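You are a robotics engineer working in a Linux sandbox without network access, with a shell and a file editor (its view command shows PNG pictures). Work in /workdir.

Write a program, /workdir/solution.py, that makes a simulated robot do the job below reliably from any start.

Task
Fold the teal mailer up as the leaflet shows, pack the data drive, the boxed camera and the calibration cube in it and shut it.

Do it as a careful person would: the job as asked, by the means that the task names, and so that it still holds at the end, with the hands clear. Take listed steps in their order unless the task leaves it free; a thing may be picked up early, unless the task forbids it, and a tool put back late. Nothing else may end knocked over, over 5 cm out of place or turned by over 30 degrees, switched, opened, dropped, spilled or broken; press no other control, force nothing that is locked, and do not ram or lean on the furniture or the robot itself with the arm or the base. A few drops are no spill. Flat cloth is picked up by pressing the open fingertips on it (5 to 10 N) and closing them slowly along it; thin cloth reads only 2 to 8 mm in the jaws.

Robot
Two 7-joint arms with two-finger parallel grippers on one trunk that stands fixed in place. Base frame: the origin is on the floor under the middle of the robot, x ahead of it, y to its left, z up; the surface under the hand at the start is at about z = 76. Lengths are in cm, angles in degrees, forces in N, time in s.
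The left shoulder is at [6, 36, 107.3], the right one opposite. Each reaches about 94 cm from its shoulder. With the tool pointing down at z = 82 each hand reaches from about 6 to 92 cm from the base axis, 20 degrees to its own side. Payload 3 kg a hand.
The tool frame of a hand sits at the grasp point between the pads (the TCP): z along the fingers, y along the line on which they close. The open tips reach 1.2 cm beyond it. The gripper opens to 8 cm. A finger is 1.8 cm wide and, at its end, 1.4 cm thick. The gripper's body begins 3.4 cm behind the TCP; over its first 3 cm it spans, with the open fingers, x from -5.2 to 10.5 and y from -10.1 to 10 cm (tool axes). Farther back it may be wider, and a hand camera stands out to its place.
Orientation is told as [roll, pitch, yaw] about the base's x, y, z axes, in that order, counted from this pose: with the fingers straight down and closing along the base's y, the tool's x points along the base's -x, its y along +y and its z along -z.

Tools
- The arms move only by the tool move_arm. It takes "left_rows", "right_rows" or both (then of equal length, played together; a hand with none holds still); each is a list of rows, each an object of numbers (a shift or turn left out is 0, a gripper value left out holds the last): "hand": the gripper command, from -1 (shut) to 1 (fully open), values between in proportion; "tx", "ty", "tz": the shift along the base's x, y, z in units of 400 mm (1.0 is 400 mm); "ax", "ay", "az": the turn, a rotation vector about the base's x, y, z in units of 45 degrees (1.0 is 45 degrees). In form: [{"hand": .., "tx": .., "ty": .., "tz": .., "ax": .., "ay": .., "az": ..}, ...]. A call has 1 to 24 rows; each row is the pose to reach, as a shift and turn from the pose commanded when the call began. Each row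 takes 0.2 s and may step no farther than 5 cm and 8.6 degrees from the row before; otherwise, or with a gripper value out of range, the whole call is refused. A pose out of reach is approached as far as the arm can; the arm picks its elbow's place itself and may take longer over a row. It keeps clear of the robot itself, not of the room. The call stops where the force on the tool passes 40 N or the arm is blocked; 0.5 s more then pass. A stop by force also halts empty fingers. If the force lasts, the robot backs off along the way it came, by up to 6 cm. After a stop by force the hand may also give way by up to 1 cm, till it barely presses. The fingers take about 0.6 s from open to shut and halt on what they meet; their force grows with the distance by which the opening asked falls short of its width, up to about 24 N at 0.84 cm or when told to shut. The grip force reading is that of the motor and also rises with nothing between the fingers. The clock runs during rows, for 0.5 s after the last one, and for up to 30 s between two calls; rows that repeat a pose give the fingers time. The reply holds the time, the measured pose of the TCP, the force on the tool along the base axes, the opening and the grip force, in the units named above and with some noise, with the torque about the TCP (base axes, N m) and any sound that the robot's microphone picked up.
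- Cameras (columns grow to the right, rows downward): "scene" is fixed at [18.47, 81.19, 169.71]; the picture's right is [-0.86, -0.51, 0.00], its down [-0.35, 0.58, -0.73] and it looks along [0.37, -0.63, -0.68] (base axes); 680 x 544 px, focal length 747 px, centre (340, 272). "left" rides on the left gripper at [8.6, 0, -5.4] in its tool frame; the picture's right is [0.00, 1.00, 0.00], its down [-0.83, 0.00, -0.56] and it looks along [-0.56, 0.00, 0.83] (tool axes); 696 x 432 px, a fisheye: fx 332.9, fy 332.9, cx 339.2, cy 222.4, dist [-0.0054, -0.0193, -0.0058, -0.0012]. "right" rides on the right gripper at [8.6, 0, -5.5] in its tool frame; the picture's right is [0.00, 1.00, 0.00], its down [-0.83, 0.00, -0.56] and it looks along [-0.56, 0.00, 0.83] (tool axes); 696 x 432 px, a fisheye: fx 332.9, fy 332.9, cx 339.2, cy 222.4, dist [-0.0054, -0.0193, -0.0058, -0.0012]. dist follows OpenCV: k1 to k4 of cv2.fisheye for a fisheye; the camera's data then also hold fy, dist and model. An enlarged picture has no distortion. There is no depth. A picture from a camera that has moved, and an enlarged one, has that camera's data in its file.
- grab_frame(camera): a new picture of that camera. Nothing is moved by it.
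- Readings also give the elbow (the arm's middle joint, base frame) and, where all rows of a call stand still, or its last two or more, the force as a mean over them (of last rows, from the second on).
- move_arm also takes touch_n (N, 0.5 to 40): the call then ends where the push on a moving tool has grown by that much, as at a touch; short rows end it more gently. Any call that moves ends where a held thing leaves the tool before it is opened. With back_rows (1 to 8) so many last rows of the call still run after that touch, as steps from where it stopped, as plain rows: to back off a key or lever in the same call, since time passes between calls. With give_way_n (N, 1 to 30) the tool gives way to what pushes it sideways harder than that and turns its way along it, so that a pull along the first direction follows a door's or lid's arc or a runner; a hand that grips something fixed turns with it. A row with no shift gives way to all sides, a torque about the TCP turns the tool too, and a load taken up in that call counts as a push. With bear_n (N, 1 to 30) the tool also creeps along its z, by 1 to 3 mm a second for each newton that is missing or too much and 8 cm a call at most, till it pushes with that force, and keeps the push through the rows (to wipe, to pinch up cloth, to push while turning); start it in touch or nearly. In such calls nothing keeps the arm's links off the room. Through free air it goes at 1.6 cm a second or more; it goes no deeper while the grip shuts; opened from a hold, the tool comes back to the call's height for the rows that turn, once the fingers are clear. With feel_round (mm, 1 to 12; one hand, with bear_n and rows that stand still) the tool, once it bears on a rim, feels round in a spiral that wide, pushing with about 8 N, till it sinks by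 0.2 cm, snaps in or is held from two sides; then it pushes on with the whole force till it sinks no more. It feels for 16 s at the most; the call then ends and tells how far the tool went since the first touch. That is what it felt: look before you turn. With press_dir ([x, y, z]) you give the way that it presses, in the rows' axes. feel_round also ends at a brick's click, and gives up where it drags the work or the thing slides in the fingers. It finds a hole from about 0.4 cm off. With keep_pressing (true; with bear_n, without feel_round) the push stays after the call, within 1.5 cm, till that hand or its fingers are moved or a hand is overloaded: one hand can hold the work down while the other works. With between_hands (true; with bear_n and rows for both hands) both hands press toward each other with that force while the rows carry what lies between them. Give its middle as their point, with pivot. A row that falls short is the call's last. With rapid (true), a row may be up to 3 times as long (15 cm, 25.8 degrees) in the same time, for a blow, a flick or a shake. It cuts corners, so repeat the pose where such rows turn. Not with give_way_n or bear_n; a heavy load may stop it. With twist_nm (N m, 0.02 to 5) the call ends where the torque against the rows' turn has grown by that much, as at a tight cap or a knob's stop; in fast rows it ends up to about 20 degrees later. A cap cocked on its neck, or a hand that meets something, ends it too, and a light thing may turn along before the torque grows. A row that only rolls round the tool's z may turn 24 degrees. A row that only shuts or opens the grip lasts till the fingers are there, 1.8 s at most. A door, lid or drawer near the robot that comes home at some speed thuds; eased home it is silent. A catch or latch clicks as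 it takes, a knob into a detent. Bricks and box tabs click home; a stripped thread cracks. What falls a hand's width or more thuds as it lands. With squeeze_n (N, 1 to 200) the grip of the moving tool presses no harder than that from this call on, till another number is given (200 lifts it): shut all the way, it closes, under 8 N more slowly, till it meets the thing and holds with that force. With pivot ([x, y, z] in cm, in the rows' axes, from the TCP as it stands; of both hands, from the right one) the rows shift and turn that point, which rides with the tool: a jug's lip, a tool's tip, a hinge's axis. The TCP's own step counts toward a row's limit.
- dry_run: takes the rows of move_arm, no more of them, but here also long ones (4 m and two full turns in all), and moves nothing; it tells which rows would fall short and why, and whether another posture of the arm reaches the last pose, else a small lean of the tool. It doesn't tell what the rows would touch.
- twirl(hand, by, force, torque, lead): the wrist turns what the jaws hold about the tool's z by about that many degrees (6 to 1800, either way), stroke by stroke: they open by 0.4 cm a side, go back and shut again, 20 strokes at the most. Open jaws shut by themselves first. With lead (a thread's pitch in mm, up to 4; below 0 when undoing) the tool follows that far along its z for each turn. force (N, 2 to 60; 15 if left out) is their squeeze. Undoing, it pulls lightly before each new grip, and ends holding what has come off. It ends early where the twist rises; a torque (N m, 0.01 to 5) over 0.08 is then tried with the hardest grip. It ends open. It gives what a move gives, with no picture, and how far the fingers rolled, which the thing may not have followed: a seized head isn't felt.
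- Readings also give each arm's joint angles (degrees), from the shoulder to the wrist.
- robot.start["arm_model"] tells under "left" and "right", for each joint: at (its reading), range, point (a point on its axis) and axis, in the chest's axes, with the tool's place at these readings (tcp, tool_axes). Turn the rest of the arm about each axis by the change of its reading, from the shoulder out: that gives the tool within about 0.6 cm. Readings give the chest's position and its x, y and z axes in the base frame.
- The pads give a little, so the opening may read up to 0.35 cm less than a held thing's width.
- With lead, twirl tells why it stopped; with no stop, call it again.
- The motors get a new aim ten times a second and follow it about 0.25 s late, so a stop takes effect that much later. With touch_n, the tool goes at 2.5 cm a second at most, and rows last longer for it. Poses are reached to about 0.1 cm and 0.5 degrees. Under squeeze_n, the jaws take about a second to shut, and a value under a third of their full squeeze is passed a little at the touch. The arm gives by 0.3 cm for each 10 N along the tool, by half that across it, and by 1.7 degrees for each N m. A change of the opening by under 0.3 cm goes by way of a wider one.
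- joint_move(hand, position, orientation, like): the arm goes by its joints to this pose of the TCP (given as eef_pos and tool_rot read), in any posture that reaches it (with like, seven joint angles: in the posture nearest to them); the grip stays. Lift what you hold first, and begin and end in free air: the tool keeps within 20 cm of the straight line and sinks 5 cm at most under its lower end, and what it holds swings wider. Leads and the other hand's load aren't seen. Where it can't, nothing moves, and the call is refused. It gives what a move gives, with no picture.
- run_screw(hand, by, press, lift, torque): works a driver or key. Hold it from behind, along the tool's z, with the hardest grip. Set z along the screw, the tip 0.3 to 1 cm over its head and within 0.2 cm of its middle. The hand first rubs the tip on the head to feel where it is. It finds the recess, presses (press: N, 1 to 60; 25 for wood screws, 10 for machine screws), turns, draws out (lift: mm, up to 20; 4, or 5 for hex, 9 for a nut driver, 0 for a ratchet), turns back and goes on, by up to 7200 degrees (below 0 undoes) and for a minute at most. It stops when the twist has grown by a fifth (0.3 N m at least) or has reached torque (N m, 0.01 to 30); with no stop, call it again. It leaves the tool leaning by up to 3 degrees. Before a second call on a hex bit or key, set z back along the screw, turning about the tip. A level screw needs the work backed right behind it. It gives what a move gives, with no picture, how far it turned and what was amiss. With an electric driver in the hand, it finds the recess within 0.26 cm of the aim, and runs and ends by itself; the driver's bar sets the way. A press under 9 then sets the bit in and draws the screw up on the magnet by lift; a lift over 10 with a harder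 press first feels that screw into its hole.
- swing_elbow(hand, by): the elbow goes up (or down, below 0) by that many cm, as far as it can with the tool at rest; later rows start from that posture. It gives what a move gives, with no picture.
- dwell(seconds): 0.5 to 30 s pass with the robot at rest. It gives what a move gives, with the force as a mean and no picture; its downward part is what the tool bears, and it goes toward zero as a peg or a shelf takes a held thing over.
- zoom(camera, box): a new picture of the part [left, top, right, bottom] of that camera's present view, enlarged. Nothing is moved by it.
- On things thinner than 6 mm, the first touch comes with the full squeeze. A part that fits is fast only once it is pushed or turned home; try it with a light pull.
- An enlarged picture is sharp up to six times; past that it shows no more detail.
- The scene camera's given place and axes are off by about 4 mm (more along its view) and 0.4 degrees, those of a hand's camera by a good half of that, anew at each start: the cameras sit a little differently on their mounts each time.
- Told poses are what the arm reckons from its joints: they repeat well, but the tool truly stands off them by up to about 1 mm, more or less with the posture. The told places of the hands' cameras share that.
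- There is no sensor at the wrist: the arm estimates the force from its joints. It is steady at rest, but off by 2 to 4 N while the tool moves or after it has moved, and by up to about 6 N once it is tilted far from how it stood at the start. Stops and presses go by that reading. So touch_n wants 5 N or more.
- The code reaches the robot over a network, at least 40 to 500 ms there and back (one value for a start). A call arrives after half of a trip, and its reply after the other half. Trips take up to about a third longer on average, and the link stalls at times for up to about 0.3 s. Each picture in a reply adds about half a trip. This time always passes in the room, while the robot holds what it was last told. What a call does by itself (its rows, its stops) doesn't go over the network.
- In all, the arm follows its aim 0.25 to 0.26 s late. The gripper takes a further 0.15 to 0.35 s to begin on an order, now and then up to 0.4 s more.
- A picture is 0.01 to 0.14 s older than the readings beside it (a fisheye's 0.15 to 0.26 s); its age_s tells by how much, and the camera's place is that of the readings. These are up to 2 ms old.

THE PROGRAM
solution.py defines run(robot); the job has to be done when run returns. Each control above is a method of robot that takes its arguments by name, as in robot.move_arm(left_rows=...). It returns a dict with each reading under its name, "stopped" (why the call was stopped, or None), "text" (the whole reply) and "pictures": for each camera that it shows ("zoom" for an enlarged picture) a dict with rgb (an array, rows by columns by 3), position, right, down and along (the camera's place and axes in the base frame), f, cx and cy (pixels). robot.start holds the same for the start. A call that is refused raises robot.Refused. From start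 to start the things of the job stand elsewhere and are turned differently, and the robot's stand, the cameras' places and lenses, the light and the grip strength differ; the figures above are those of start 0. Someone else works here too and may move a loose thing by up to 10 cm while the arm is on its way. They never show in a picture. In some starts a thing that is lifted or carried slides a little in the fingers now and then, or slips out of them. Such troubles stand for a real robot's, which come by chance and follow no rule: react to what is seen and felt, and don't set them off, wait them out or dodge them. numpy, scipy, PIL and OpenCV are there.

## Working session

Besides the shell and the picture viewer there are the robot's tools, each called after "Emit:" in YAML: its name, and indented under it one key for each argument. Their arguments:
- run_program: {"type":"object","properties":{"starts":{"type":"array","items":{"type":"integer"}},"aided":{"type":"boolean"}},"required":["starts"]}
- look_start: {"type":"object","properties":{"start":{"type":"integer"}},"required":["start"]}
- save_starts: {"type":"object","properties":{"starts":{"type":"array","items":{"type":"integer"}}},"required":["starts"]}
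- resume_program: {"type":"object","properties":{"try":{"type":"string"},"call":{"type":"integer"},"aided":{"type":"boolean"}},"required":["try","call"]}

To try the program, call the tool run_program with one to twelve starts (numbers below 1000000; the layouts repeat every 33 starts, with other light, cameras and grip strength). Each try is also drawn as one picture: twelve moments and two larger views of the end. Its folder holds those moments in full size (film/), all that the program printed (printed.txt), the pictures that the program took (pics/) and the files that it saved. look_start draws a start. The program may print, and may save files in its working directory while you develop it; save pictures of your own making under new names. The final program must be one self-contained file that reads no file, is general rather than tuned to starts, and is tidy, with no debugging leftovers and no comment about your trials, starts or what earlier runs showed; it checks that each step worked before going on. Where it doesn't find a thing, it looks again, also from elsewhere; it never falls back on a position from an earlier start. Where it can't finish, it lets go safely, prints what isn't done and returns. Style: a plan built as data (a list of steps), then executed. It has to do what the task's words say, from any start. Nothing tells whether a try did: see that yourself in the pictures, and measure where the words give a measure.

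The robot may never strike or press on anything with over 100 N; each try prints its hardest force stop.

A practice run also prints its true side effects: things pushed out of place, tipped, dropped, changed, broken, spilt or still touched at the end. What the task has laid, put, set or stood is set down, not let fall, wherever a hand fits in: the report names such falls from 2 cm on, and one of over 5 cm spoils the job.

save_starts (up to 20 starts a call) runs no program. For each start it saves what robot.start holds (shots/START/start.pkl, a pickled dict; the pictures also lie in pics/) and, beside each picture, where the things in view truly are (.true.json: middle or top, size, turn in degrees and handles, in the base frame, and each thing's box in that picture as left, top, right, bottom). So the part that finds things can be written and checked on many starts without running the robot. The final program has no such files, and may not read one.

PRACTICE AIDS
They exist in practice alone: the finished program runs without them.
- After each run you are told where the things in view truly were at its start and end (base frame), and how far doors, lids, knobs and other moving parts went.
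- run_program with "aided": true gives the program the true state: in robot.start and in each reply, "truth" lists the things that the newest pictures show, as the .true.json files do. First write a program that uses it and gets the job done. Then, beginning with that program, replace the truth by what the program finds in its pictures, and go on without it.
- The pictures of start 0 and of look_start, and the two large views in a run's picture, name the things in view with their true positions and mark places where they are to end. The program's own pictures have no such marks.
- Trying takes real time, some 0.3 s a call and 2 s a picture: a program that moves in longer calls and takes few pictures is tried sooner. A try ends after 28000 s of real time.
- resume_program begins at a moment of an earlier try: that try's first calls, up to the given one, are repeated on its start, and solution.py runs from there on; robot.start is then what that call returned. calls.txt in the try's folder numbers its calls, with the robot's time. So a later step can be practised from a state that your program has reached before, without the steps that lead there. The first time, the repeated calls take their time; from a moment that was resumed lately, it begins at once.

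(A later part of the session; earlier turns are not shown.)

```bash
cd /workdir/dev; cat p4_job.py
```

```text
# ---------------------------------------------------------------- the work

class Bench:
    """What is known of the mailer, and moves given in its axes."""

    def __init__(self, robot):
        self.arms = Arms(robot)
        self.eyes = Eyes(robot, self.arms)
        self.frame, self.bend = None, dict.fromkeys(CREASES, 0.0)
        self.map = self.place = self.holder = None
        self.resting, self.things, self.clicks_before = set(), {}, {}

    def world(self, stops):
        return [(self.frame @ stop[0], stop[1]) if isinstance(stop, tuple) else self.frame @ stop for stop in stops]

    def go(self, side, *stops, **options):
        self.go_both({side: stops}, **options)

    def go_both(self, paths, **options):
        self.resting -= set(paths)
        self.arms.move_both({side: self.world(stops) for side, stops in paths.items()}, **options)

    def at(self, side):
        return inv(self.frame) @ self.arms.aim[side]

    def prepare(self, side, *stops):
        self.arms.prepare(side, self.world(stops))

    def touch_down(self, side, depth, force=8.0, step=0.3):
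        require(self.arms.touch(side, shift(0, 0, -depth) @ self.arms.aim[side], force, step),
                "the hand did not meet the card")

    def pinch(self, side):
        require(0.1 < self.arms.jaws(side, 0) < 0.6, "the jaws did not close on the card")

    def vantage(self, side, target, attitude, height):
        """A pose within reach, in the base frame, from which the hand's camera sees the target."""
        sight = attitude[:3, :3] @ (-sin(22), 0, cos(22))
        pose, link = put(attitude, target + sight * height / sight[2], LENS), self.arms.links[side]
        while link.spare(pose) < 3:
            pose = shift(*unit(link.shoulder - pose[:3, 3])[:2], 0) @ pose
        return pose

    def lookout(self, side):
        """The pose, high beside the mailer, from which a hand looks at it and sets out."""
        attitude = rz(heading(self.frame)) @ along_u(side, 8)
        return inv(self.frame) @ self.vantage(side, apply(self.frame, (3, 0, 6)), attitude, 36)

    def aside(self, side):
        pose = put(along_u(side, 10), (-2, side * 27, 22))
        return shift(max(0, 48 - (self.frame @ pose)[0, 3]), 0, 0) @ pose

    def rest(self, *sides):
        paths = {side: [(self.lookout(side), OPEN)] * 3 for side in sides if side not in self.resting}
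        if paths:
            self.go_both(paths)
        self.resting |= set(sides)

    def look(self, *creases):
        """Measures the mailer's place and these creases with the free hands' cameras."""
        for _ in range(3):
            sides = [side for side in NAME if side != self.holder]
            self.rest(*sides)
            views = [self.eyes.grab(side) for side in sides]
            state = self.eyes.measure(views, self.frame, self.bend, creases)
            if state:
                self.frame, self.bend = state
                return
            if self.holder:
                self.unhold()
            else:
                self.frame = self.eyes.search(views + [self.eyes.grab()], self.bend, *ANYWHERE)
                self.resting.clear()
        raise Trouble("the mailer was not recognised")

    def survey(self):
        """Finds the blank, calibrates the hands' cameras on it and maps the table."""
        self.frame = self.eyes.search([self.eyes.grab(side) for side in (LEFT, RIGHT, None)], {}, *ANYWHERE)
        views = []
        for side in NAME:
            front = self.vantage(side, apply(self.frame, (6, 0, 0)), rz(heading(self.frame) / 2) @ DOWN, 44)
            self.go(-side, self.aside(-side))
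            self.go(side, *[(inv(self.frame) @ front, OPEN)] * 3)
            views.append(self.eyes.grab(side))
            self.rest(side)
        self.rest(*NAME)
        views += [self.eyes.grab(side) for side in NAME]
        self.frame = self.eyes.calibrate(views, self.eyes.search(views, {}, *ANYWHERE))
        require(min(self.eyes.support([view], self.frame, {}) for view in views) > 0.7, "the blank was not found")
        self.map = TableMap(views, self.frame)

    def glance(self, side):
        """Just before a touch: makes sure that the mailer is still where it was seen."""
        self.go(side, *[self.at(side)] * 2)
        require(self.eyes.confirms(self.eyes.grab(side), self.frame, self.bend), "the mailer has been moved")

    def press(self, side, attitude, u, v, force):
        """Holds the flat card down on the table."""
        spot = put(attitude, (u, v, CARD + HALF_PAD * abs(attitude[2, 0]) + 0.8))
        over = shift(0, side * 2, 12) @ spot
        self.prepare(side, over, spot)
        self.go(side, (over, OPEN))
        self.glance(side)
        self.go(side, spot)
        self.touch_down(side, 1.4)
        self.holder = side
        self.arms.bear(side, force)

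    def hold(self, side):
        """Has this hand hold the blank down by the flat side wall on its side."""
        if self.holder != side:
            if self.holder:
                self.unhold()
                self.look()
            self.press(side, along_u(side, 8), 0, side * 18.2, 20)

    def unhold(self):
        if self.holder:
            side, self.holder = self.holder, None
            self.arms.rise(side, 8)
            self.go(side, self.aside(side))
            self.rest(side)

    def let_go(self):
        """Opens both hands and takes them back and up, from wherever they are."""
        self.holder = None
        for side in set(NAME) - self.resting:
            arms = self.arms
            arms.aim[side] = arms.pose(side)
            if arms.aim[side][2, 3] < TABLE + 28:
                arms.play({side: [(arms.aim[side], min(OPEN, max(arms.gap[side], arms.width(side) + 1.5)))]})
                arms.play({side: [arms.aim[side] @ shift(0, 0, -7)]}, step=2)
                arms.play({side: [shift(0, 0, max(0, TABLE + 30 - arms.aim[side][2, 3])) @ arms.aim[side]]})


class Folding(Bench):
    """From the flat blank to the open box."""

    def find_edge(self, side, spot):
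        """Creeps along the table up to the front wall's cut edge; tells how far and how high the finger then is."""
        def lowest():
            corners = [(x, y, TIP) for x in (-HALF_PAD, HALF_PAD) for y in (-FINGER, FINGER)]
            return apply(inv(self.frame) @ self.arms.pose(side), corners)[:, 2].min()

        self.go(side, spot(3, 0.8))
        self.touch_down(side, 1.0, 6, 0.15)
        floor = lowest() - CARD
        height, pushes = floor + 0.09, []
        self.go(side, spot(3, 1.2), spot(-0.7, 1.2), spot(-0.7, height + 0.3), step=2)
        for depth in np.arange(-0.5, 1.5, 0.2):
            self.go(side, *[spot(depth, height)] * 3)
            pushes.append(-self.arms.force(side) @ self.frame[:3, 0])
            if pushes[-1] - pushes[0] > 4:
                return depth + (7 - pushes[-1] + pushes[0]) / 14, height
            height += 0.4 * (0.08 - lowest() + floor)
        raise Trouble("the finger did not meet the blank's edge")

    def tip_base(self):
        """With the lid held down, tips the base up by the front wall, which breaks both their creases."""
        far = self.frame @ put(along_u(RIGHT, 20), (14.2, -4.5, 0.6))
        s = LEFT if self.arms.links[RIGHT].spare(far) > 2 else RIGHT
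        lean, v, radius, top = 15 if s == LEFT else 22, s * 2.8, 11.43 + HINGE_U, 66
        hinge, attitude = vec(HINGE_U, 0, CARD / 2), along_u(s, lean)

        def spot(depth, height):
            return put(attitude, (-11.43 + depth - FINGER, v, height + HALF_PAD * sin(lean)))

        def hook(angle, gap=OPEN):
            edge = apply(turn((0, 1, 0), angle, hinge), (-11.43, v, 0))
            return put(along_u(s, lean, -24), edge, (0, -s * gap / 2, TIP - 2.2))

        def carry(base, front):
            return (turn((0, 1, 0), base, hinge) @ turn((0, 1, 0), front, vec(-HINGE_U, 0, CARD / 2))
                    @ turn((0, 1, 0), -top, hinge) @ hook(top, CARD))

        self.place = self.map.best_place(self.frame, BLANK_ROOM, BLANK_FOOT)
        self.press(-s, along_u(-s, 20), 14.2, -s * 4.5, 24)
        self.prepare(s, spot(3, 6), spot(0, 0), spot(8, 15), hook(12), hook(40), hook(top),
                     carry(top - 20, 28), carry(20, 63), carry(0, 90))
        first = 12
        if self.bend["back"] < 8:
            self.go(s, (spot(3, 6), 0.0))
            depth, height = self.find_edge(s, spot)

            def arc(angle, reach=radius):
                reach -= CARD * sin(angle)
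                return spot(depth + radius - reach * cos(angle), height + reach * sin(angle))

            self.go(s, arc(0), arc(0), *[arc(angle) for angle in sweep(0, 60, 3.5)])
            self.go(s, arc(59, radius + 1.5), step=1)
        else:
            first = min(12, self.bend["back"] - 2)
        self.go(s, (shift(-3, 0, 4) @ hook(45), OPEN), shift(-2.5, 0, 4) @ hook(first),
                shift(-2, 0, 0) @ hook(first), hook(first), step=2)
        self.go(s, *[hook(angle) for angle in sweep(first, top, 4)])
        self.go(s, *[(hook(top, gap), gap) for gap in sweep(OPEN, 1.0, 0.5)], (hook(top, CARD), 0.0))
        self.pinch(s)
        self.arms.wait(8)
        self.go(s, *[carry(base, (top - base) * 1.4) for base in sweep(top, top - 20, 3)])
        self.holder = None
        self.arms.rise(-s, 3)
        self.go(-s, put(along_u(-s, 20), (14, -s * 18, 12)), self.aside(-s))
        self.go(s, *[carry(base, 90 - base * 62 / (top - 20)) for base in sweep(top - 20, 0, 3)])
        self.bend["back"] = 29
        self.drag(s, 48)

    def drag(self, side, set_angle):
        """Slides the mailer to the work place by its pinched front wall, and lets that spring back to its set."""
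        grip, springy = self.at(side), set_angle < 70
        self.go(side, shift(0, 0, 0.3) @ grip)
        self.frame, self.bend["front"] = self.place, 89
        self.go_both({side: [shift(0, 0, 0.3) @ grip], -side: [self.aside(-side)]}, step=1.0, swing=2.5)
        self.go(side, grip)
        if springy:
            self.hold(-side)
        self.arms.jaws(side, OPEN if springy else 4)
        self.bend["front"] = set_angle
        self.arms.rise(side, 8)
        self.go(side, self.aside(side))

    def astray(self):
        off = inv(self.place) @ self.frame
        return np.linalg.norm(off[:2, 3]) > 3.5 or abs(heading(off)) > 7

    def handy(self):
        """Whether the folded box stands at the best place for packing."""
        self.place = self.map.best_place(self.frame, BOX_ROOM, BOX_FOOT)
        return not self.astray()

    def fetch(self):
        """Takes the mailer by its front wall and brings it to the work place."""
        self.unhold()
        s = max(NAME, key=lambda side: min(self.arms.links[side].spare(frame @ put(along_u(side), (-5.7, 0, 3)))
                                           for frame in (self.frame, self.place)))
        upright = put(along_u(s, 10), (-HINGE_U - 0.1, s * 2.8, 3.3))

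        def grip(angle):
            return turn((0, 1, 0), angle - 90, vec(-HINGE_U, 0, CARD / 2)) @ upright

        first = max(60, self.bend["front"])
        over = grip(first) @ shift(0, 0, -9)
        way = [self.aside(s), (over, 4.0 if first > 60 else 6.0)]
        self.go(-s, self.aside(-s))
        self.prepare(s, *way, upright, inv(self.frame) @ self.place @ upright)
        self.go(s, *way)
        self.glance(s)
        self.go(s, grip(first))
        self.pinch(s)
        self.go(s, *[grip(angle) for angle in sweep(first, 90, 5)])
        self.drag(s, self.bend["front"])

    @staticmethod
    def behind(side, end, reach, v, angle, tilt=0.0, inset=1.9):
        """Open jaws along u whose trailing finger bears from outside on the front (end -1) or back (end 1) wall."""
        r, drop = (reach, 1.9) if angle < 90 else (reach - inset, 0.0)
        point = (end * (HINGE_U + r * cos(angle) + 0.15 * sin(angle)), v,
                 0.15 + r * sin(angle) - 0.15 * cos(angle) - drop)
        return put(along_u(side, 8, tilt), point, (0, end * side * OPEN / 2, TIP))

    def front_wall(self):
        """Folds the front wall far over, so that it springs back to upright."""
        def at(angle):
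            return self.behind(LEFT, -1, WALL, -3.5, angle,
                               inset=WALL - np.interp(angle, (90, 120, 160), (4.3, 5.2, 3.2)))

        self.hold(RIGHT)
        first = max(28, self.bend["front"] - 15)
        way = [put(along_u(LEFT, 8), (-8, 8, 18)), shift(0, 0, 7) @ at(first)]
        stroke = [at(first)] + [at(angle) for angle in (*sweep(first, 126, 6), *sweep(126, 159, 4))]
        self.prepare(LEFT, *way, *stroke[::4])
        self.go(LEFT, *way)
        self.go(LEFT, *stroke, step=3)
        self.arms.wait(8)
        self.go(LEFT, *[at(angle) for angle in sweep(159, 70, 8)], shift(0, 0, 6) @ at(70), way[0])
        self.bend["front"] = 85

    def back_wall(self):
        """Swings the lid over the base and presses the back wall down, so that it springs back to upright."""
        reach = 21.85

        def at(angle, inset=1.9):
            return self.behind(LEFT, 1, reach, -1, angle, np.interp(angle, (112, 142, 160), (0, 38, 20)), inset)

        self.hold(RIGHT)
        first = max(12, self.bend["back"] + 0.74 * self.bend["lid"] - 8)
        over = shift(0, 0, 7) @ at(first)
        way = [shift(0, 0, max(0, 22 - over[2, 3])) @ over, over]
        stroke = [at(angle) for angle in (first, *sweep(first, 142, 4))]
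        stroke += [at(142, inset) for inset in sweep(1.9, reach - 4.4, 1.2)]
        stroke += [at(angle, reach - 4.4) for angle in sweep(142, 156, 2)]
        back = stroke[-21:][::-1] + [at(angle) for angle in sweep(142, 72, 4)]
        self.prepare(LEFT, *way, *stroke[::3])
        self.go(LEFT, *way)
        self.go(LEFT, *stroke, step=3)
        self.arms.wait(8)
        self.go(LEFT, *back, shift(0, 0, 7) @ at(72))
        self.bend.update({"back": 88, ("back ear", LEFT): -14, ("back ear", RIGHT): -14})

    def ear(self, s, wall):
        """Swings a wall's ear far inward, so that it springs back to square."""
        end, name = 1 if wall == "back" else -1, (wall + " ear", s)
        self.hold(-s)
        hinge = apply(unfold({wall: min(90, self.bend[wall] + 3)})[wall],
                      (end * (HINGE_U + (3.3 if end > 0 else 1)), s * EAR_V, CARD / 2)) * (1, 1, 0)

        def at(angle):
            out, normal = vec(-end * sin(angle), s * cos(angle), 0), vec(end * cos(angle), s * sin(angle), 0)
            if end > 0:
                attitude = rz(s * min(angle, 90)) @ along_u(s, np.interp(angle, (0, 90, 150), (18, 20, 22)))
                point = hinge + np.interp(angle, (90, 125), (3.0, 4.3)) * out + 0.15 * normal + (0, 0, 3.0)
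                return put(attitude, point, (-HALF_PAD, s * OPEN / 2, TIP))
            point = hinge + np.interp(angle, (0, 80, 100, 130), (3.6, 4.6, 3.4, 4.3)) * out + 0.15 * normal
            corner = np.interp(angle, (80, 100), (-HALF_PAD, HALF_PAD))
            return put(along_v(s, 18), point + (0, 0, 1.6), (corner, -s * FINGER, TIP))
< truncated lines 317-319 >
..., s * 3, 7) @ at(first), OPEN if end > 0 else 0.0)]
        stroke = [shift(0, s * 3, 0) @ at(first)] + [at(angle) for angle in (first, *sweep(first, 160, 6))]
        self.prepare(s, *way, *stroke[::3])
        self.go(s, *way)
        self.go(s, *stroke, step=3)
        self.arms.wait(5)
        self.go(s, *[at(angle) for angle in sweep(160, 110, 10)], shift(-max(end, 0), 0, 7) @ at(110),
                put(along_v(s), (-4, s * 16, 14)), self.aside(s))
        self.bend[name] = 90

    def right_back_wall(self):
        """Brings the back wall upright again; folding its ears has leant it outward."""
        def at(angle):
            return self.behind(LEFT, 1, 21.85, 1.0, angle)

        self.hold(RIGHT)
        first = self.bend["back"] + 0.74 * self.bend["lid"] - 9
        stops = [shift(0, 0, 8) @ at(first), at(first)]
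        stops += [at(angle) for angle in (*sweep(first, 98, 4), *sweep(98, 80, 4))] + [shift(0, 0, 7) @ at(80)]
        self.prepare(LEFT, *stops)
        self.go(LEFT, *stops)
        self.bend["back"] = 88

    def side_wall(self, s):
        """Rolls the box to get under a side wall, folds that up and over the ears, and pushes its tabs home."""
        if self.holder:
            self.unhold()
            self.look()
        grip = put(along_u(-s, 10, -1.5), (-HINGE_U - 0.1, -s * 6.4, 3.3))
        gap, roll, attitude = 5.2, 20, along_v(s, 0, -5)

        def rolled(angle):
            return turn((s, 0, 0), angle, vec(0, -s * (HINGE_V + 0.15), 0))

        def up(angle, tip=0.0):
            lean = np.interp(angle + tip, (20, 50, 80), (25, 20, 0))
            lag = np.interp(angle + tip, (20, 60, 76), (1.0, 1.1, 1.9))
            edge = (0, s * (HINGE_V + 12 * cos(angle) + 0.15 * sin(angle)), 0.15 + 12 * sin(angle))
            return put(along_v(s, lean, -5), apply(rolled(tip), edge), (0, -s * (gap / 2 + FINGER), TIP - lag))

        def over(angle):
            r = np.interp(angle, (0, 70, 90), (4.3, 5.2, 6.0))
            point = (0, s * (HINGE_V - r * sin(angle) + 0.15 * cos(angle)), 5.95 + r * cos(angle) + 0.15 * sin(angle))
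            return put(attitude, point, (0, -s * (gap / 2 + FINGER), TIP))

        def down(angle):
            r = np.interp(angle, (0, 45, 65, 90), (3.95, 4.3, 4.6, 3.2))
            v = 8.66 - r * cos(angle) - 0.15 * sin(angle)
            opening = 9.48 + 0.3 * cos(angle) - v
            point = (0, s * v, 5.95 - r * sin(angle) + 0.15 * cos(angle))
            return put(attitude, point, (0, -s * opening / 2, TIP)), opening

        wait = put(along_v(s, 20), (0, s * 28, 14))
        self.clicks_before.setdefault(s, self.arms.clicks)
        self.prepare(-s, self.aside(-s), shift(0, 0, 9) @ grip, grip, rolled(roll) @ grip)
        self.go_both({-s: [self.aside(-s), (shift(0, 0, 9) @ grip, 4.0)], s: [self.aside(s)]})
        self.glance(-s)
        self.go(-s, grip)
        self.pinch(-s)
        self.prepare(s, wait, up(0, roll), up(55), up(90), over(45), over(90), down(90))
        self.go(s, (wait, gap))
        if self.doubled(s):
            self.go(s, (shift(0, 0, 6) @ down(90)[0], 2.5), down(90)[0])
        else:
            self.go(-s, *[rolled(angle) @ grip for angle in sweep(0, roll, 4)])
            self.go(s, shift(0, s * 2, -0.5) @ up(0, roll), shift(0, s * 0.5, 0) @ up(0, roll), step=2)
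            parts = sweep(0, 1, 0.06)
            self.go_both({s: [up(55 * k, roll * (1 - k)) for k in parts],
                          -s: [rolled(roll * (1 - k)) @ grip for k in parts]})
            self.go(s, *[up(angle) for angle in sweep(55, 90, 5)])
            self.go(s, *[over(angle) for angle in sweep(0, 90, 6)])
            self.go(s, *[down(angle) for angle in sweep(0, 90, 4)])
        self.latch(s)
        self.arms.jaws(-s, 4)
        self.arms.rise(-s, 8)
        self.go_both({side: [self.aside(side)] for side in NAME})
        self.bend = bent_to(self.bend, ("outer", s), 90)
        self.bend.update({"front": 88, "back": 86, ("front ear", s): 90, ("back ear", s): 90})

    def latch(self, side):
        """Squeezes the double wall and strokes it downward till its tabs click into the base."""
        pinched = self.at(side)
        for _ in range(3):
            self.go(side, pinched)
            self.arms.jaws(side, 0)
            self.arms.jaws(side, 0.85)
            self.go(side, shift(0, 0, 2.9 - pinched[2, 3]) @ pinched, step=0.2)
            self.arms.play({side: [self.arms.aim[side]] * 8}, bear_n=20)
            self.arms.jaws(side, 3)
            self.arms.rise(side, 2)
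            if self.clicked(side):
                break
        self.go(side, shift(0, 0, 5) @ pinched)

    def clicked(self, side):
        return self.arms.clicks >= self.clicks_before.get(side, math.inf) + 2

    def doubled(self, side):
        """Whether this side wall was last seen upright, with its inner half down."""
        return self.bend["outer", side] > 82


class Packing(Folding):
    """From the tray into the box."""

    def find(self, item):
        """Looks for an item where it was last seen, and then from other places."""
        near = [self.things[item][:3, 3]] if item in self.things else []
        for x, y in [point[:2] for point in near] + [(60, -24), (72, -12), (50, -30), (52, 4)]:
            self.resting.discard(RIGHT)
            self.arms.move(RIGHT, *[(self.vantage(RIGHT, vec(x, y, TABLE), DOWN, 36), OPEN)] * 3)
            pose = self.eyes.find(self.eyes.grab(RIGHT), item)
            if pose is not None:
                self.things[item] = pose
                return pose
        raise Trouble("the %s was not found" % item.name)

    def way_to_grip(self, item, pose):
        """The turn of the item's axes and the tilt of the tool with which both it and its place are in reach."""
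        def cost(choice):
            grip = self.grip_on(item, choice[1])
            ends = pose @ rz(choice[0]) @ grip, self.frame @ shift(*item.route[-1]) @ grip
            spare = min(self.arms.links[RIGHT].spare(end) for end in ends)
            return 40 * max(0, 1.5 - spare) + 5 * choice[1] + abs(wrap(heading(pose) + choice[0] - 10))

        return min(((spin, tilt) for spin in range(0, 360, 90 if item is CUBE else 180) for tilt in (0, 6, 12, 18)),
                   key=cost)

    @staticmethod
    def grip_on(item, tilt):
        """The tool's pose in the axes of the item, whose origin is the middle of its underside."""
        return put(along_v(RIGHT, 0, -tilt), (-item.behind, 0, item.size[2] - item.depth))

    def pick(self, item):
        """Grips the item; tells the tool's pose in the item's axes, and the tool's tilt."""
        arms, pose = self.arms, self.find(item)
        for attempt in range(4):
            spin, tilt = self.way_to_grip(item, pose)
            grip = self.grip_on(item, tilt)
            over = shift(0, 0, 9) @ pose @ rz(spin) @ grip
            if attempt == 0:
                arms.move(RIGHT, shift(0, 0, 14) @ over)
                arms.prepare(RIGHT, [over, shift(0, 0, -9) @ over, self.frame @ shift(-3, -17, 7) @ grip,
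                                     self.frame @ shift(0, 0, 7) @ grip, self.frame @ shift(0, 0, 0) @ grip])
            arms.move(RIGHT, *[(over, OPEN)] * 3)
            last, pose = pose @ rz(spin), self.eyes.find(self.eyes.grab(RIGHT), item)
            require(pose is not None, "the %s is no longer where it was" % item.name)
            pose = self.things[item] = pose @ rz(round(wrap(heading(last) - heading(pose)) / 90) * 90)
            if np.linalg.norm((pose - last)[:3, 3]) < 1.5:
                break
        goal = pose @ grip
        arms.move(RIGHT, (shift(0, 0, 3.2) @ goal, item.size[1] + 1.6))
        require(not arms.touch(RIGHT, goal, 9, 0.5), "a finger met something beside the " + item.name)
        require(abs(arms.jaws(RIGHT, 0) - item.size[1]) < 0.45, "the jaws did not close on the " + item.name)
        return grip, tilt

    def pack(self, item):
        self.unhold()
        self.go(LEFT, self.aside(LEFT))
        grip, tilt = self.pick(item)
        attitude, picked = along_v(RIGHT, 0, -tilt), self.at(RIGHT)
        under = item.size[2] - item.depth

        def at(u, v, w):
            return put(attitude, (u - item.behind, v, w))

        route = [at(u, v, w + (tilt / 30 if w < 2.2 else 0)) for u, v, w in item.route]
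        u, v, _ = item.route[0]
        low, high = 4.1 + under, 7.1 + under
        self.go(RIGHT, shift(0, 0, 2) @ picked, shift(0, 0, 3.7) @ picked, step=2)
        wide = min(-25.5, picked[1, 3])
        self.go(RIGHT, shift(0, wide - picked[1, 3], 3.7) @ picked, at(-3, wide, low), at(-3, -17, low),
                at(-3, -14, high), at(-2, v, high), at(u, v, high), step=3)
        self.go(RIGHT, *route, step=1)
        self.arms.jaws(RIGHT, item.size[1] + 0.6)
        u, v, _ = item.route[-1]
        self.go(RIGHT, at(u, v, 8), at(-3, v, 10), step=2)
        self.things[item] = self.frame @ shift(u, v, CARD)
        self.go(RIGHT, at(-8, -4, 24))

    def packed(self, item):
        """Whether the item lies flat in the box, clear of the way of the wings and the tuck."""
        return self.eyes.packed(self, item)


class Job(Packing):
    """From the packed box to the shut one."""

    def lid_axes(self, lid):
        """Origin in the middle of the lid's crease, w along the lid, u out of its back."""
        back = self.bend["back"]
        return shift(*apply(unfold({"back": back})["back"], (LID_U, 0, CARD / 2))) @ ry(90 - back - lid)

    def tuck_axes(self, lid, tuck):
        return self.lid_axes(lid) @ shift(0, 0, TUCK_U - LID_U) @ ry(-tuck)

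    def tuck_grip(self, side):
        """The pose, in the tuck's axes, that pinches it as near to its middle as the arm reaches."""
        tuck = self.frame @ self.tuck_axes(self.bend["lid"], self.bend["tuck"])
        for lean, v in ((15, 0), (15, 2.5), (20, 4), (27, 5)):
            grip = put(along_u(side, lean), (0, side * v, 2.4))
            if self.arms.links[side].spare(tuck @ grip) > 2.5:
                break
        return grip

    def wing(self, s):
        """With the other hand holding the lid by its tuck, folds a wing far inward."""
        self.unhold()
        lid = self.lid_axes(self.bend["lid"])
        grip = self.tuck_axes(self.bend["lid"], self.bend["tuck"]) @ self.tuck_grip(-s)

        def at(angle):
            r = np.interp(angle, (0, 80, 100, 125), (3.4, 3.8, 3.2, 3.7))
            ahead = r * sin(angle) - 0.15 * cos(angle)
            gap = min(4.5, ahead + 0.15 + np.interp(angle, (110, 140), (2.0, 0.0))) if angle > 100 else 4.5
            y = np.interp(angle, (82, 98), (gap / 2 + FINGER, gap / 2))
            point = (-ahead, s * (WING_V + r * cos(angle) + 0.15 * sin(angle)), 6.3)
            return lid @ put(along_u(s, 70), point, (-HALF_PAD, -s * y, TIP)), gap

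        first = min(self.bend["wing", s], 60) - 20
        start, stroke = at(first)[0], [at(angle) for angle in sweep(first, 158, 6)]
        way = [self.aside(s), (put(along_u(s, 40), (6, s * 22, 17)), 4.5), shift(0, s * 6, 0) @ start]
        self.go(s, self.aside(s))
        self.prepare(-s, grip @ shift(0, 0, -7), grip)
        self.go(-s, (grip @ shift(0, 0, -7), 4.0))
        self.glance(-s)
        self.go(-s, grip)
        self.pinch(-s)
        self.prepare(s, *way, *stroke[::4])
        self.go(s, *way)
        self.go(s, start, step=2)
        self.go(s, *stroke)
        self.arms.wait(3)
        self.go(s, *[at(angle) for angle in sweep(158, 100, 7)], shift(0, s * 7, 1) @ at(100)[0],
                put(along_u(s, 40), (4, s * 23, 18)), self.aside(s))
        self.arms.jaws(-s, 4)
        self.go(-s, grip @ shift(0, 0, -7))
        self.bend["wing", s] = 91

    def hold_box(self, s):
        """Has this hand bear down on the side wall on its side."""
        if self.holder != s:
            self.unhold()
            spot = put(along_u(s, 40), (0, s * 9.5, 6.15))
            way = [self.aside(s), (shift(0, s * 6, 6) @ spot, 7.0)]
            self.prepare(s, *way, spot)
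            self.go(s, *way)
            self.glance(s)
            self.go(s, shift(0, 0, 0.9) @ spot)
            self.touch_down(s, 1.6)
            self.holder = s
            self.arms.bear(s, 22)

    def tuck(self):
        """Bends the tuck, so that a finger can later turn it under the lid."""
        s = RIGHT
        self.hold_box(-s)
        lid, tuck, grip = self.bend["lid"], self.bend["tuck"], self.tuck_grip(s)

        def at(k):
            return self.tuck_axes(lid - k * lid, tuck + k * (78 - tuck)) @ grip

        away, stroke = shift(0, 0, -5), [at(k) for k in sweep(0, 1, 0.05)]
        self.prepare(s, at(0) @ away, at(0), *stroke[3::4])
        self.go(s, (at(0) @ away, 4.0))
        self.go(s, at(0), step=2)
        self.pinch(s)
        self.go(s, *stroke)
        self.arms.wait(4)
        self.go(s, *[at(k) for k in sweep(1, 0.5, 0.05)])
        self.arms.jaws(s, 4)
        self.go(s, at(0.5) @ away, step=2)
        self.bend["tuck"] = 39

    def shut(self):
        """One finger lowers the lid while the other turns the tuck in behind the front wall."""
        s = RIGHT if self.arms.links[RIGHT].spare(self.frame @ put(along_u(RIGHT), (5, 0, 24))) > 1.5 else LEFT
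        self.hold_box(-s)
        gap, attitude = 5.15, along_u(s, 0, -9)

        def lid(angle):
            return shift(5.55, 0, 5.96) @ ry(-angle)

        def on_tuck(angle, bent, r=3.5):
            outer = FINGER * np.interp(angle + bent, (90, 108), (1, 0))
            point = apply(lid(angle) @ shift(0, 0, TUCK_U - LID_U) @ ry(-bent), (0.15, 0, r + outer * 0.6))
            return put(attitude, point, (0, -s * (gap / 2 + outer), TIP))

        def on_both(angle, bent):
            return min((on_tuck(angle, bent, r) for r in np.arange(1, 4.6, 0.02)),
                       key=lambda pose: abs(apply(inv(lid(angle)) @ pose, (0, s * gap / 2, TIP))[0] - 0.15))

        def on_lid(angle):
            return put(attitude, apply(lid(angle), (0.15, 0, 6.0)), (0, s * 3.5, TIP)), 7.0

        def through(pose, *states):
            return [pose(*(a + k * (b - a))) for a, b in zip(np.array(states), np.array(states[1:]))
                    for k in sweep(0, 1, 4 / max(4, abs(b - a).max()))]

        angle, bent = self.bend["back"] + self.bend["lid"] - 90, self.bend["tuck"]
        first = on_tuck(angle - 8, bent)
        strokes = [through(on_tuck, (angle - 8, bent), (angle + 2, bent), (30, bent + 16), (50, bent + 20), (55, 80)),
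                   through(on_both, (55, 85), (55, 112), (62, 112), (72, 104)),
                   [on_lid(72)] * 3 + [on_lid(angle) for angle in sweep(72, 93, 2)]]
        self.prepare(s, shift(0, 0, 5) @ first, first, *sum(strokes, [])[::4])
        self.go(s, (shift(0, 0, 5) @ first, gap), first)
        for stroke in strokes:
            self.go(s, *stroke)
        self.arms.wait(3)
        self.arms.rise(s, 8)
        self.go(s, self.aside(s))
        self.unhold()
        self.bend.update(back=91, lid=91, tuck=88)
```

```bash
cd /workdir/dev; sed -n 314,322p p4_job.py; cat p5_plan.py; cat p2_see.py; cat p3_eyes.py
```

```text
            point = hinge + np.interp(angle, (0, 80, 100, 130), (3.6, 4.6, 3.4, 4.3)) * out + 0.15 * normal
            corner = np.interp(angle, (80, 100), (-HALF_PAD, HALF_PAD))
            return put(along_v(s, 18), point + (0, 0, 1.6), (corner, -s * FINGER, TIP))

        first = min(self.bend[name], 50) - 16
        way = [self.aside(s), (shift(0, s * 3, 7) @ at(first), OPEN if end > 0 else 0.0)]
        stroke = [shift(0, s * 3, 0) @ at(first)] + [at(angle) for angle in (first, *sweep(first, 160, 6))]
        self.prepare(s, *way, *stroke[::3])
        self.go(s, *way)


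# ---------------------------------------------------------------- the plan

Step = namedtuple("Step", "text act creases done")
TRIES = 2


def make_plan(job):
    def bent(name, least, most=180):
        return lambda: least <= job.bend[name] <= most

    def do(action, *arguments):
        return lambda: action(*arguments)

    walls = ["front", "back"]
    plan = [
        Step("find the blank", job.survey, None, lambda: job.map is not None),
        Step("break the creases of the front and back walls", job.tip_base, walls, bent("front", 20)),
        Step("stand the front wall up", job.front_wall, ["front"], bent("front", 80)),
        Step("stand the back wall up", job.back_wall, ["back"], bent("back", 78)),
    ]
    plan += [Step("fold the %s %s ear in" % (NAME[s], wall), do(job.ear, s, wall), [wall, (wall + " ear", s)],
                  bent((wall + " ear", s), 78)) for s in (RIGHT, LEFT) for wall in ("back", "front")]
    plan += [Step("bring the back wall upright", job.right_back_wall, ["back"], bent("back", 82))]
    plan += [Step("fold the %s side wall over and lock it" % NAME[s], do(job.side_wall, s), [("outer", s)],
                  lambda s=s: job.clicked(s) and job.doubled(s)) for s in (LEFT, RIGHT)]
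    plan += [Step("set the box handy for packing", job.fetch, [], job.handy)]
    plan += [Step("pack the " + item.name, do(job.pack, item), [], do(job.packed, item)) for item in (DRIVE, CAMERA, CUBE)]
    plan += [Step("fold the %s wing in" % NAME[s], do(job.wing, s), [("wing", s)], bent(("wing", s), 84))
             for s in (LEFT, RIGHT)]
    plan += [Step("bend the tuck", job.tuck, ["tuck"], bent("tuck", 28)),
             Step("shut the lid with the tuck inside", job.shut, ["lid", "tuck"], bent("lid", 86))]
    return plan


def carry_out(job, step, refused):
    """Does a step, and does it again from a new look till its check holds."""
    for _ in range(TRIES):
        if step.done():
            return True
        try:
            if job.place is not None and job.bend["front"] > 20 and job.astray():
                job.fetch()
            else:
                step.act()
        except (Trouble, refused) as trouble:
            print("%s: %s" % (step.text, trouble))
            job.let_go()
        if step.creases is not None:
            job.look(*step.creases)
    return step.done()


def run(robot):
    job = Job(robot)
    plan = make_plan(job)
    for number, step in enumerate(plan):
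        try:
            if carry_out(job, step, robot.Refused):
                continue
        except (Trouble, robot.Refused) as trouble:
            print("%s: %s" % (step.text, trouble))
        job.let_go()
        print("Not done: " + "; ".join(left.text for left in plan[number:]))
        return
    print("The mailer is folded, packed and shut.")


# ---------------------------------------------------------------- pictures

class Solid:
    """A prism with points along its edges; its sides show bare card except at the given creases."""

    def __init__(self, outline, low, high, creases=None):
        corners = np.array(outline, float)
        hull = cv2.convexHull(corners.astype(np.float32))[:, 0].astype(float)
        planes, bare = [(0, 0, 1, high), (0, 0, -1, -low)], [False, False]
        for a, b in zip(hull, np.roll(hull, -1, 0)):
            normal = vec(b[1] - a[1], a[0] - b[0]) / np.linalg.norm(b - a)
            planes.append((*normal, 0, normal @ a))
            bare.append(creases is not None and all(abs(normal @ (a - point)) > 0.01 for point in creases))
        self.planes = np.array(planes + planes[:1] * (12 - len(planes)), float)
        self.bare = np.array(bare + [False] * (12 - len(bare)))
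        points, ways = [], []
        for a, b in zip(corners, np.roll(corners, -1, 0)):
            count = round(np.linalg.norm(b - a) / 0.6)
            for k in (np.arange(count) + 0.5) / max(count, 1):
                points += [(*(a + k * (b - a)), z) for z in (low, high)]
                ways += [(*(b - a), 0)] * 2
        self.points, self.ways = np.array(points), np.array(ways)
        self.corners = np.array([(*corner, z) for corner in corners for z in (low, high)])
        middle = hull.mean(0)
        self.inside = np.array([(*(middle + 0.8 * (point[:2] - middle)), high) for point in points[::8]])


def creases_of(name):
    return [vec(*point) for child, (parent, point, _, _) in PANELS.items() if parent and name in (child, parent)]


SLABS = {name: Solid(panel[3], 0, CARD, creases_of(name)) for name, panel in PANELS.items()}


def mailer_parts(frame, bend):
    return {name: (frame @ pose, SLABS[name]) for name, pose in unfold(bend).items()}


def cast(parts, eye, rays):
    """For each ray: how far it runs, the part that it hits (-1 for none) and whether it hits bare card."""
    planes = np.array([solid.planes for _, solid in parts])
    poses = np.array([pose for pose, _ in parts])
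    normals = planes[..., :3] @ poses[:, :3, :3].transpose(0, 2, 1)
    room = planes[..., 3] + (normals * (poses[:, None, :3, 3] - eye)).sum(-1)
    rate = (rays @ normals.reshape(-1, 3).T).reshape(len(rays), *room.shape) + 1e-12
    run = room / rate
    entries = np.where(rate < 0, run, -np.inf)
    entry = entries.max(-1)
    entry[(entry > np.where(rate > 0, run, np.inf).min(-1)) | (entry < 0)] = np.inf
    index, part = np.arange(len(rays)), entry.argmin(1)
    depth = entry[index, part]
    bare = np.array([solid.bare for _, solid in parts])[part, entries[index, part].argmax(-1)]
    return depth, np.where(np.isfinite(depth), part, -1), bare


def unit(vectors):
    return vectors / (np.linalg.norm(vectors, axis=-1, keepdims=True) + 1e-12)


def ramp(x, low, high):
    return np.clip((x - low) / (high - low), 0, 1)


class View:
    """One picture, its camera, and the parts of the robot that may be in it."""

    def __init__(self, picture, balls, side=None):
        self.side, self.picture = side, picture
        self.told = shift(*picture["position"])
        self.told[:3, :3] = Rotation.from_matrix(
            np.transpose([picture[axis] for axis in ("right", "down", "along")])).as_matrix()
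        self.pose = self.told
        outside = np.linalg.norm(balls[0] - self.told[:3, 3], axis=1) > balls[1] + 1
        self.balls = balls[0][outside], balls[1][outside]
        self.rgb = cv2.GaussianBlur(picture["rgb"].astype(np.float32), (0, 0), 0.7)
        red, green, blue = np.log(self.rgb + 4).transpose(2, 0, 1)
        self.cool, self.blue = green - red, blue - green
        self.teal = ramp(self.cool, 0.2, 0.4) * ramp(-self.blue, -0.28, -0.16)
        self.wood = ramp(-self.cool, 0.1, 0.2) * ramp(self.cool, -0.58, -0.5) * ramp(-self.blue, 0.3, 0.45)
        self.mailer = self.teal - self.wood
        self.signal = self.rgb[..., 1] - self.rgb[..., 0]

    def project(self, points):
        x, y, z = np.moveaxis((points - self.pose[:3, 3]) @ self.pose[:3, :3], -1, 0)
        radius, camera = np.hypot(x, y) + 1e-9, self.picture
        angle = np.arctan2(radius, z)
        if camera.get("model") == "fisheye":
            out = angle * np.polyval([*camera["dist"][::-1], 1], angle ** 2)
        else:
            out = np.tan(angle)
        out = np.where(angle < 1.02, out, 99) / radius
        return camera["cx"] + camera["f"] * out * x, camera["cy"] + camera.get("fy", camera["f"]) * out * y

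    def read(self, layer, points, beyond=0.0):
        """The values of a layer of the picture where these points appear."""
        column, row = self.project(points)
        return ndimage.map_coordinates(layer, [row - HALF_PIXEL, column - HALF_PIXEL], order=1, cval=beyond)

    def silhouette(self, parts):
        """The pixels that these parts cover."""
        mask = np.zeros(self.cool.shape, np.uint8)
        for pose, solid in parts.values():
            column, row = self.project(apply(pose, solid.points))
            for face in np.stack([column - HALF_PIXEL, row - HALF_PIXEL], -1).reshape(-1, 2, 2).transpose(1, 0, 2):
                cv2.fillPoly(mask, [(face * 8).astype(np.int32)], 1, shift=3)
        return mask

    def shows(self, points):
        """Which points are in the picture and not behind the robot."""
        column, row = self.project(points)
        rays, to_balls = points - self.pose[:3, 3], self.balls[0] - self.pose[:3, 3]
        along = unit(rays) @ to_balls.T
        behind = (along > 0) & (along < np.linalg.norm(rays, axis=-1)[..., None]) \
            & ((to_balls ** 2).sum(1) - along ** 2 < self.balls[1] ** 2)
        rows, columns = self.cool.shape
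        return ~behind.any(-1) & (abs(column - columns / 2) < columns / 2 - 4) & (abs(row - rows / 2) < rows / 2 - 4)


HALF_PIXEL = 0.5


class Outline:
    """The points at which a model's coloured faces should end in a view, and where they are seen to end."""

    def __init__(self, view, parts, names, signal, colour, reach):
        self.view, eye, listed = view, view.pose[:3, 3], list(parts.values())
        self.names = list(names)
        owner = np.concatenate([[list(parts).index(name)] * len(parts[name][1].points) for name in names])
        points = self.place(parts)
        ways = np.vstack([parts[name][1].ways @ parts[name][0][:3, :3].T for name in names])
        rays, far = unit(points - eye), np.linalg.norm(points - eye, axis=1)
        across = unit(np.cross(rays, ways))
        pixel = 1 / view.picture["f"]
        depth, part, bare = (x.reshape(2, -1) for x in cast(
            listed, eye, np.vstack([rays + across * k * pixel for k in (-0.5, 0.5)])))
        own, void = (part == owner) & ~bare, (part < 0) | bare
        keep = (own & void[::-1]).any(0) & (depth > far - 1).all(0) & view.shows(points)
        self.keep, self.owner = keep, owner[keep]
        self.across = (across * np.where(own[0], 1, -1)[:, None])[keep]
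        steps = np.arange(-reach - 2, reach + 2.1, 0.5)
        lines = points[keep, None] + (self.across * far[keep, None] * pixel)[:, None] * steps[:, None]
        values, tint, hue = view.read(signal, lines, np.nan), view.read(colour, lines), view.read(view.cool, lines)
        fall = np.nan_to_num(values[:, :-2] - values[:, 2:])
        worth = np.minimum(fall[:, 3:-3], 25) + 0.05 * fall[:, 3:-3]
        worth *= (fall[:, 3:-3] >= np.maximum(fall[:, 2:-4], fall[:, 4:-2])) * ramp(tint[:, :-8], 0.2, 0.7)
        worth *= ramp(hue[:, :-8] - np.minimum(hue[:, 6:-2], hue[:, 8:]), 0.05, 0.2)
        index = np.arange(len(worth))
        best = (worth * np.exp(-(steps[4:-4] / reach) ** 2)).argmax(1)
        before, peak, after = (fall[index, best + k] for k in (2, 3, 4))
        self.offset = steps[4 + best] + 0.25 * (after - before) / np.maximum(2 * peak - before - after, 1e-3)
        self.found = worth[index, best] > 3.5
        self.pixel = pixel
        self.inner = self.across @ view.pose[:3, :3]

    def place(self, parts):
        return np.vstack([apply(parts[name][0], parts[name][1].points) for name in self.names])

    def misses(self, parts, pose):
        """How far, in pixels, each point of the model in this state is off the edge that was found for it."""
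        rays = unit((self.place(parts)[self.keep] - pose[:3, 3]) @ pose[:3, :3])
        return ((rays * self.inner).sum(1) / self.pixel - self.offset)[self.found]

    def support(self, within=1.5):
        return self.found & (abs(self.offset) < within)


CREASES = [name for name in PANELS if name != "base"]
Item = namedtuple("Item", "name size depth behind route")
DRIVE = Item("data drive", (8.0, 4.5, 1.8), 1.0, 0.6, ((0.5, -2.9, 1.85),))
CAMERA = Item("boxed camera", (10.0, 3.6, 2.6), 1.1, 0.8,
              ((0, 2.4, 2.4), (0, -0.8, 2.4), (0, 3.4, 2.4), (0.4, 3.4, 1.9)))
CUBE = Item("calibration cube", (2.8, 2.8, 2.8), 0.9, 0.0, ((-1, -0.5, 3.15),))
ANYWHERE = (57, 14, 0), (9, 11, 17)        # the middle and the steps to each side of a search of the whole table


def lying(x, y, yaw, z=TABLE):
    return shift(x, y, z) @ rz(yaw)


def carried_by(name):
    """The panel and all panels that hang on it."""
    return [name] + [panel for child in CREASES if PANELS[child][0] == name for panel in carried_by(child)]


def bent_to(bend, name, angle):
    """These creases with one of them changed; a side wall is upright only when it is doubled over."""
    bend = {**bend, name: angle}
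    if name[0] == "outer":
        bend["top", name[1]] = np.interp(angle, (30, 45, 80), (0, 42, 86))
        bend["inner", name[1]] = np.interp(angle, (30, 45, 80), (0, 45, 94))
    return bend


def spread(points, places):
    """The points, in base axes, at each of the places (x, y, yaw) on the table."""
    turned = (points[:, 0] + 1j * points[:, 1]) * np.exp(1j * np.radians(places[:, 2:]))
    return np.stack([turned.real + places[:, :1], turned.imag + places[:, 1:2],
                     np.broadcast_to(points[:, 2] + TABLE, turned.shape)], -1)


def grid(middle, steps, counts):
    axes = [m + step * np.arange(-count, count + 1) for m, step, count in zip(middle, steps, counts)]
    return np.stack(np.meshgrid(*axes, indexing="ij"), -1).reshape(-1, len(axes))


class Eyes:
    """Finds things by fitting their models to the pictures."""

    def __init__(self, robot, arms):
        self.robot, self.arms = robot, arms
        self.mounts = {side: np.zeros(6) for side in NAME}

    @staticmethod
    def mounted(view, mount):
        return view.told @ shift(*mount[:3]) @ turn(mount[3:], 1)

    def grab(self, side=None):
        """A new view from a hand's camera, or from the fixed one."""
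        camera = NAME.get(side, "scene")
        view = View(self.robot.grab_frame(camera=camera)["pictures"][camera], self.arms.balls(), side)
        if side:
            view.pose = self.mounted(view, self.mounts[side])
        return view

    @staticmethod
    def outlines(views, parts, names, reach):
        return [Outline(view, parts, names, view.signal, view.teal, reach) for view in views]

    def support(self, views, frame, bend, names=PANELS):
        """The share of the model's outline that lies on edges in the pictures."""
        found = np.concatenate([o.support() for o in self.outlines(views, mailer_parts(frame, bend), names, 3)])
        return found.sum() / (len(found) + 10)

    @staticmethod
    def search(views, bend, middle, counts):
        """The place, round about the given one, at which the mailer covers the most teal."""
        points = np.vstack([apply(pose, solid.inside) for pose, solid in mailer_parts(np.eye(4), bend).values()])
        for steps in ((3, 3, 10), (1, 1, 3), (0.4, 0.4, 1)):
            places, counts = grid(middle, steps, counts), (3, 3, 4)
            spots = spread(points, places)
            middle = places[sum(view.read(view.mailer, spots).sum(1) for view in views).argmax()]
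        return lying(*middle)

    def fit(self, views, frame, bend, creases, names=PANELS, reaches=(8, 4, 2.5)):
        """Refines the mailer's place and these creases till the outline of the named panels lies on the edges."""
        def state(x):
            return frame @ lying(*x[:3], 0), {**bend, **{name: bend[name] + d for name, d in zip(creases, x[3:])}}

        def misses(x):
            parts = mailer_parts(*state(x))
            return np.concatenate([o.misses(parts, o.view.pose) for o in outlines] + [x[:3], x[3:] / 6])

        x = np.zeros(3 + len(creases))
        for reach in reaches:
            outlines = self.outlines(views, mailer_parts(*state(x)), names, reach)
            x = optimize.least_squares(misses, x, loss="cauchy", f_scale=reach / 4, max_nfev=8).x
        return state(x)

    def merit(self, views, frame, bend, names):
        """How well the mailer in this state covers the teal, and the named panels lie on edges."""
        parts = mailer_parts(frame, bend)
        cover = sum(cv2.sumElems(view.mailer * view.silhouette(parts))[0] for view in views)
        return cover / 25 + sum((o.found * np.exp(-(o.offset / 2.5) ** 2) - 0.4).sum()
                                for o in self.outlines(views, parts, names, 4))

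    def scan(self, views, frame, bend, name):
        """Sets one crease to about the expected angle, unless another agrees clearly better with the pictures."""
        def best(angles):
            return max((self.merit(views, frame, bent_to(bend, name, angle), carried_by(name))
                        - min(12, 0.1 * (angle - bend[name]) ** 2), angle) for angle in angles)

        near = np.arange(-3, 3.1)
        return bent_to(bend, name, max(best(bend[name] + near), best(best(np.arange(-16, 125, 4.0))[1] + near))[1])

    def settle(self, views, frame, bend, creases):
        """The mailer's state, from a fair guess of its place; the listed creases may be at any angle."""
        moved = {panel for name in creases for panel in carried_by(name)}
        frame, _ = self.fit(views, frame, bend, [], [name for name in PANELS if name not in moved], (14, 8, 4))
        loose = list(dict.fromkeys([*creases, "back", "front"]))
        for name in loose:
            bend = self.scan(views, frame, bend, name)
        loose += [("outer", s) for s in NAME if ("outer", s) not in loose]
        return self.fit(views, frame, bend, loose, reaches=(6, 3, 2.5))

    def measure(self, views, frame, bend, creases):
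        """The mailer's place and creases, or None if no state of it agrees with the pictures."""
        states = [self.settle(views, frame, bend, creases)]
        for guess in range(4):
            if self.support(views, *states[-1]) > 0.7:
                break
            start = states[-1] if guess % 2 else (frame, bend)
            if guess != 1:
                start = self.search(views, start[1], (*frame[:2, 3], heading(frame)), (6, 6, 5)), start[1]
            states.append(self.settle(views, *start, creases))
        best = max(states, key=lambda state: self.merit(views, *state, PANELS))
        return best if self.support(views, *best) > 0.5 else None

    @staticmethod
    def confirms(view, frame, bend):
        """Whether the mailer covers clearly less teal at no place round about than where it is believed to be."""
        def cover(place):
            return cv2.sumElems(view.mailer * view.silhouette(mailer_parts(place, bend)))[0]

        near = max(cover(frame @ shift(*way, 0)) for way in grid((0, 0), (0.5, 0.5), (1, 1)))
        far = max(cover(frame @ shift(*way, 0)) for way in grid((0, 0), (1.6, 1.6), (1, 1)) if way.any())
        return near > max(far, 0)

    def calibrate(self, views, frame):
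        """Finds how the hands' cameras really sit, from views of the flat blank; tells where that lies."""
        def poses(x):
            return [self.mounted(view, x[3:9] if view.side == LEFT else x[9:]) for view in views]

        def misses(x):
            parts = mailer_parts(frame @ lying(*x[:3], 0), {})
            return np.concatenate([o.misses(parts, pose) for o, pose in zip(outlines, poses(x))] + [x[3:] * 4])

        x = np.zeros(15)
        for reach in (10, 5, 3, 2.5):
            for view, pose in zip(views, poses(x)):
                view.pose = pose
            outlines = self.outlines(views, mailer_parts(frame @ lying(*x[:3], 0), {}), PANELS, reach)
            x = optimize.least_squares(misses, x, loss="cauchy", f_scale=reach / 4, max_nfev=10).x
        self.mounts = {LEFT: x[3:9], RIGHT: x[9:]}
        return frame @ lying(*x[:3], 0)


class TableMap:
    """Where the table is and where it is bare, the mailer's own place counting as bare."""

    CELL, CORNER, SHAPE = 0.5, vec(15, -70), (210, 290)

    def __init__(self, views, frame):
        cells = np.dstack([np.indices(self.SHAPE).transpose(1, 2, 0) * self.CELL + self.CORNER,
                           np.full(self.SHAPE, TABLE)])
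        wood = np.any([view.read(view.wood, cells) > 0.5 for view in views], 0)
        blank = np.zeros(self.SHAPE, np.uint8)
        for _, _, _, outline in PANELS.values():
            corners = (apply(frame, [(*corner, 0) for corner in outline])[:, :2] - self.CORNER) / self.CELL
            cv2.fillPoly(blank, [corners[:, ::-1].round().astype(np.int32)], 1)
        blank = ndimage.binary_dilation(blank)
        labels, _ = ndimage.label(ndimage.binary_opening(ndimage.binary_closing(wood | blank), iterations=2))
        bare = labels == np.bincount(labels[blank & (labels > 0)]).argmax()
        table = np.zeros(self.SHAPE, np.uint8)
        top = ndimage.binary_opening(bare & wood & ~ndimage.binary_dilation(blank), iterations=2)
        cv2.fillPoly(table, [cv2.convexHull(np.argwhere(top)[:, ::-1].astype(np.int32))], 1)
        self.inward = ndimage.distance_transform_edt(table) * self.CELL
        self.room = ndimage.distance_transform_edt(bare | (self.inward < 1.6)) * self.CELL

    def read(self, layer, points):
        return ndimage.map_coordinates(layer, np.moveaxis((points[..., :2] - self.CORNER) / self.CELL, -1, 0), order=1)

    def best_place(self, frame, keep_clear, stands_on):
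        """The handiest place that the mailer can be slid to; keep_clear has rows of u, v and the room needed."""
        now = vec(*frame[:2, 3], heading(frame))
        places = np.vstack([now, grid((53, 16, 0), (1, 1, 4), (14, 18, 5))])
        points, needed = keep_clear * (1, 1, 0), keep_clear[:, 2]
        cost = (((places - (53, 9, 0)) / (5, 8, 6)) ** 2).sum(1)
        cost += 4 * np.maximum(0, 0.8 - self.read(self.inward, spread(stands_on, places)).min(1)) ** 2 * 10
        cost += 10 * np.maximum(0, needed - self.read(self.room, spread(points, places))).max(1) ** 2
        on_way = np.minimum(np.minimum(needed, 1), self.read(self.room, spread(points, now[None])))
        pinch = vec(-HINGE_U, 0, 0)[None]
        for k in (0.2, 0.4, 0.6, 0.8):
            between = now + k * (places - now)
            between[:, :2] += (k * spread(pinch, places) + (1 - k) * spread(pinch, now[None])
                               - spread(pinch, between))[:, 0, :2]
            cost += 10 * np.maximum(0, on_way - self.read(self.room, spread(points, between))).max(1) ** 2
        cost[0] -= 1
        return lying(*places[cost.argmin()])


def footprint(panels, *more):
    return np.array([(*point[:2], 1.8) for name in panels for point in SLABS[name].points[::6]] + list(more))


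WING_ROOM = [(6.4, s * 13.0, 7.0) for s in NAME]
LID_ROOM = [(u, s * v, room) for u, v, room in ((25.5, 3, 4.0), (25, 6, 2.0)) for s in NAME]
BLANK_ROOM = footprint([name for name in PANELS if name not in carried_by("lid")], *LID_ROOM, *WING_ROOM)
BLANK_FOOT = np.array([(u, v, 0) for u in (-5.8, 5.8) for v in (-20, 20)])
BOX_ROOM = np.array([(u, v, 7.0) for u in (-3, 0, 5.7) for v in (-9.5, 9.5)] + WING_ROOM)
BOX_FOOT = np.array([(u, v, 0) for u in (-5.0, 5.8) for v in (-9.5, 9.5)])
```

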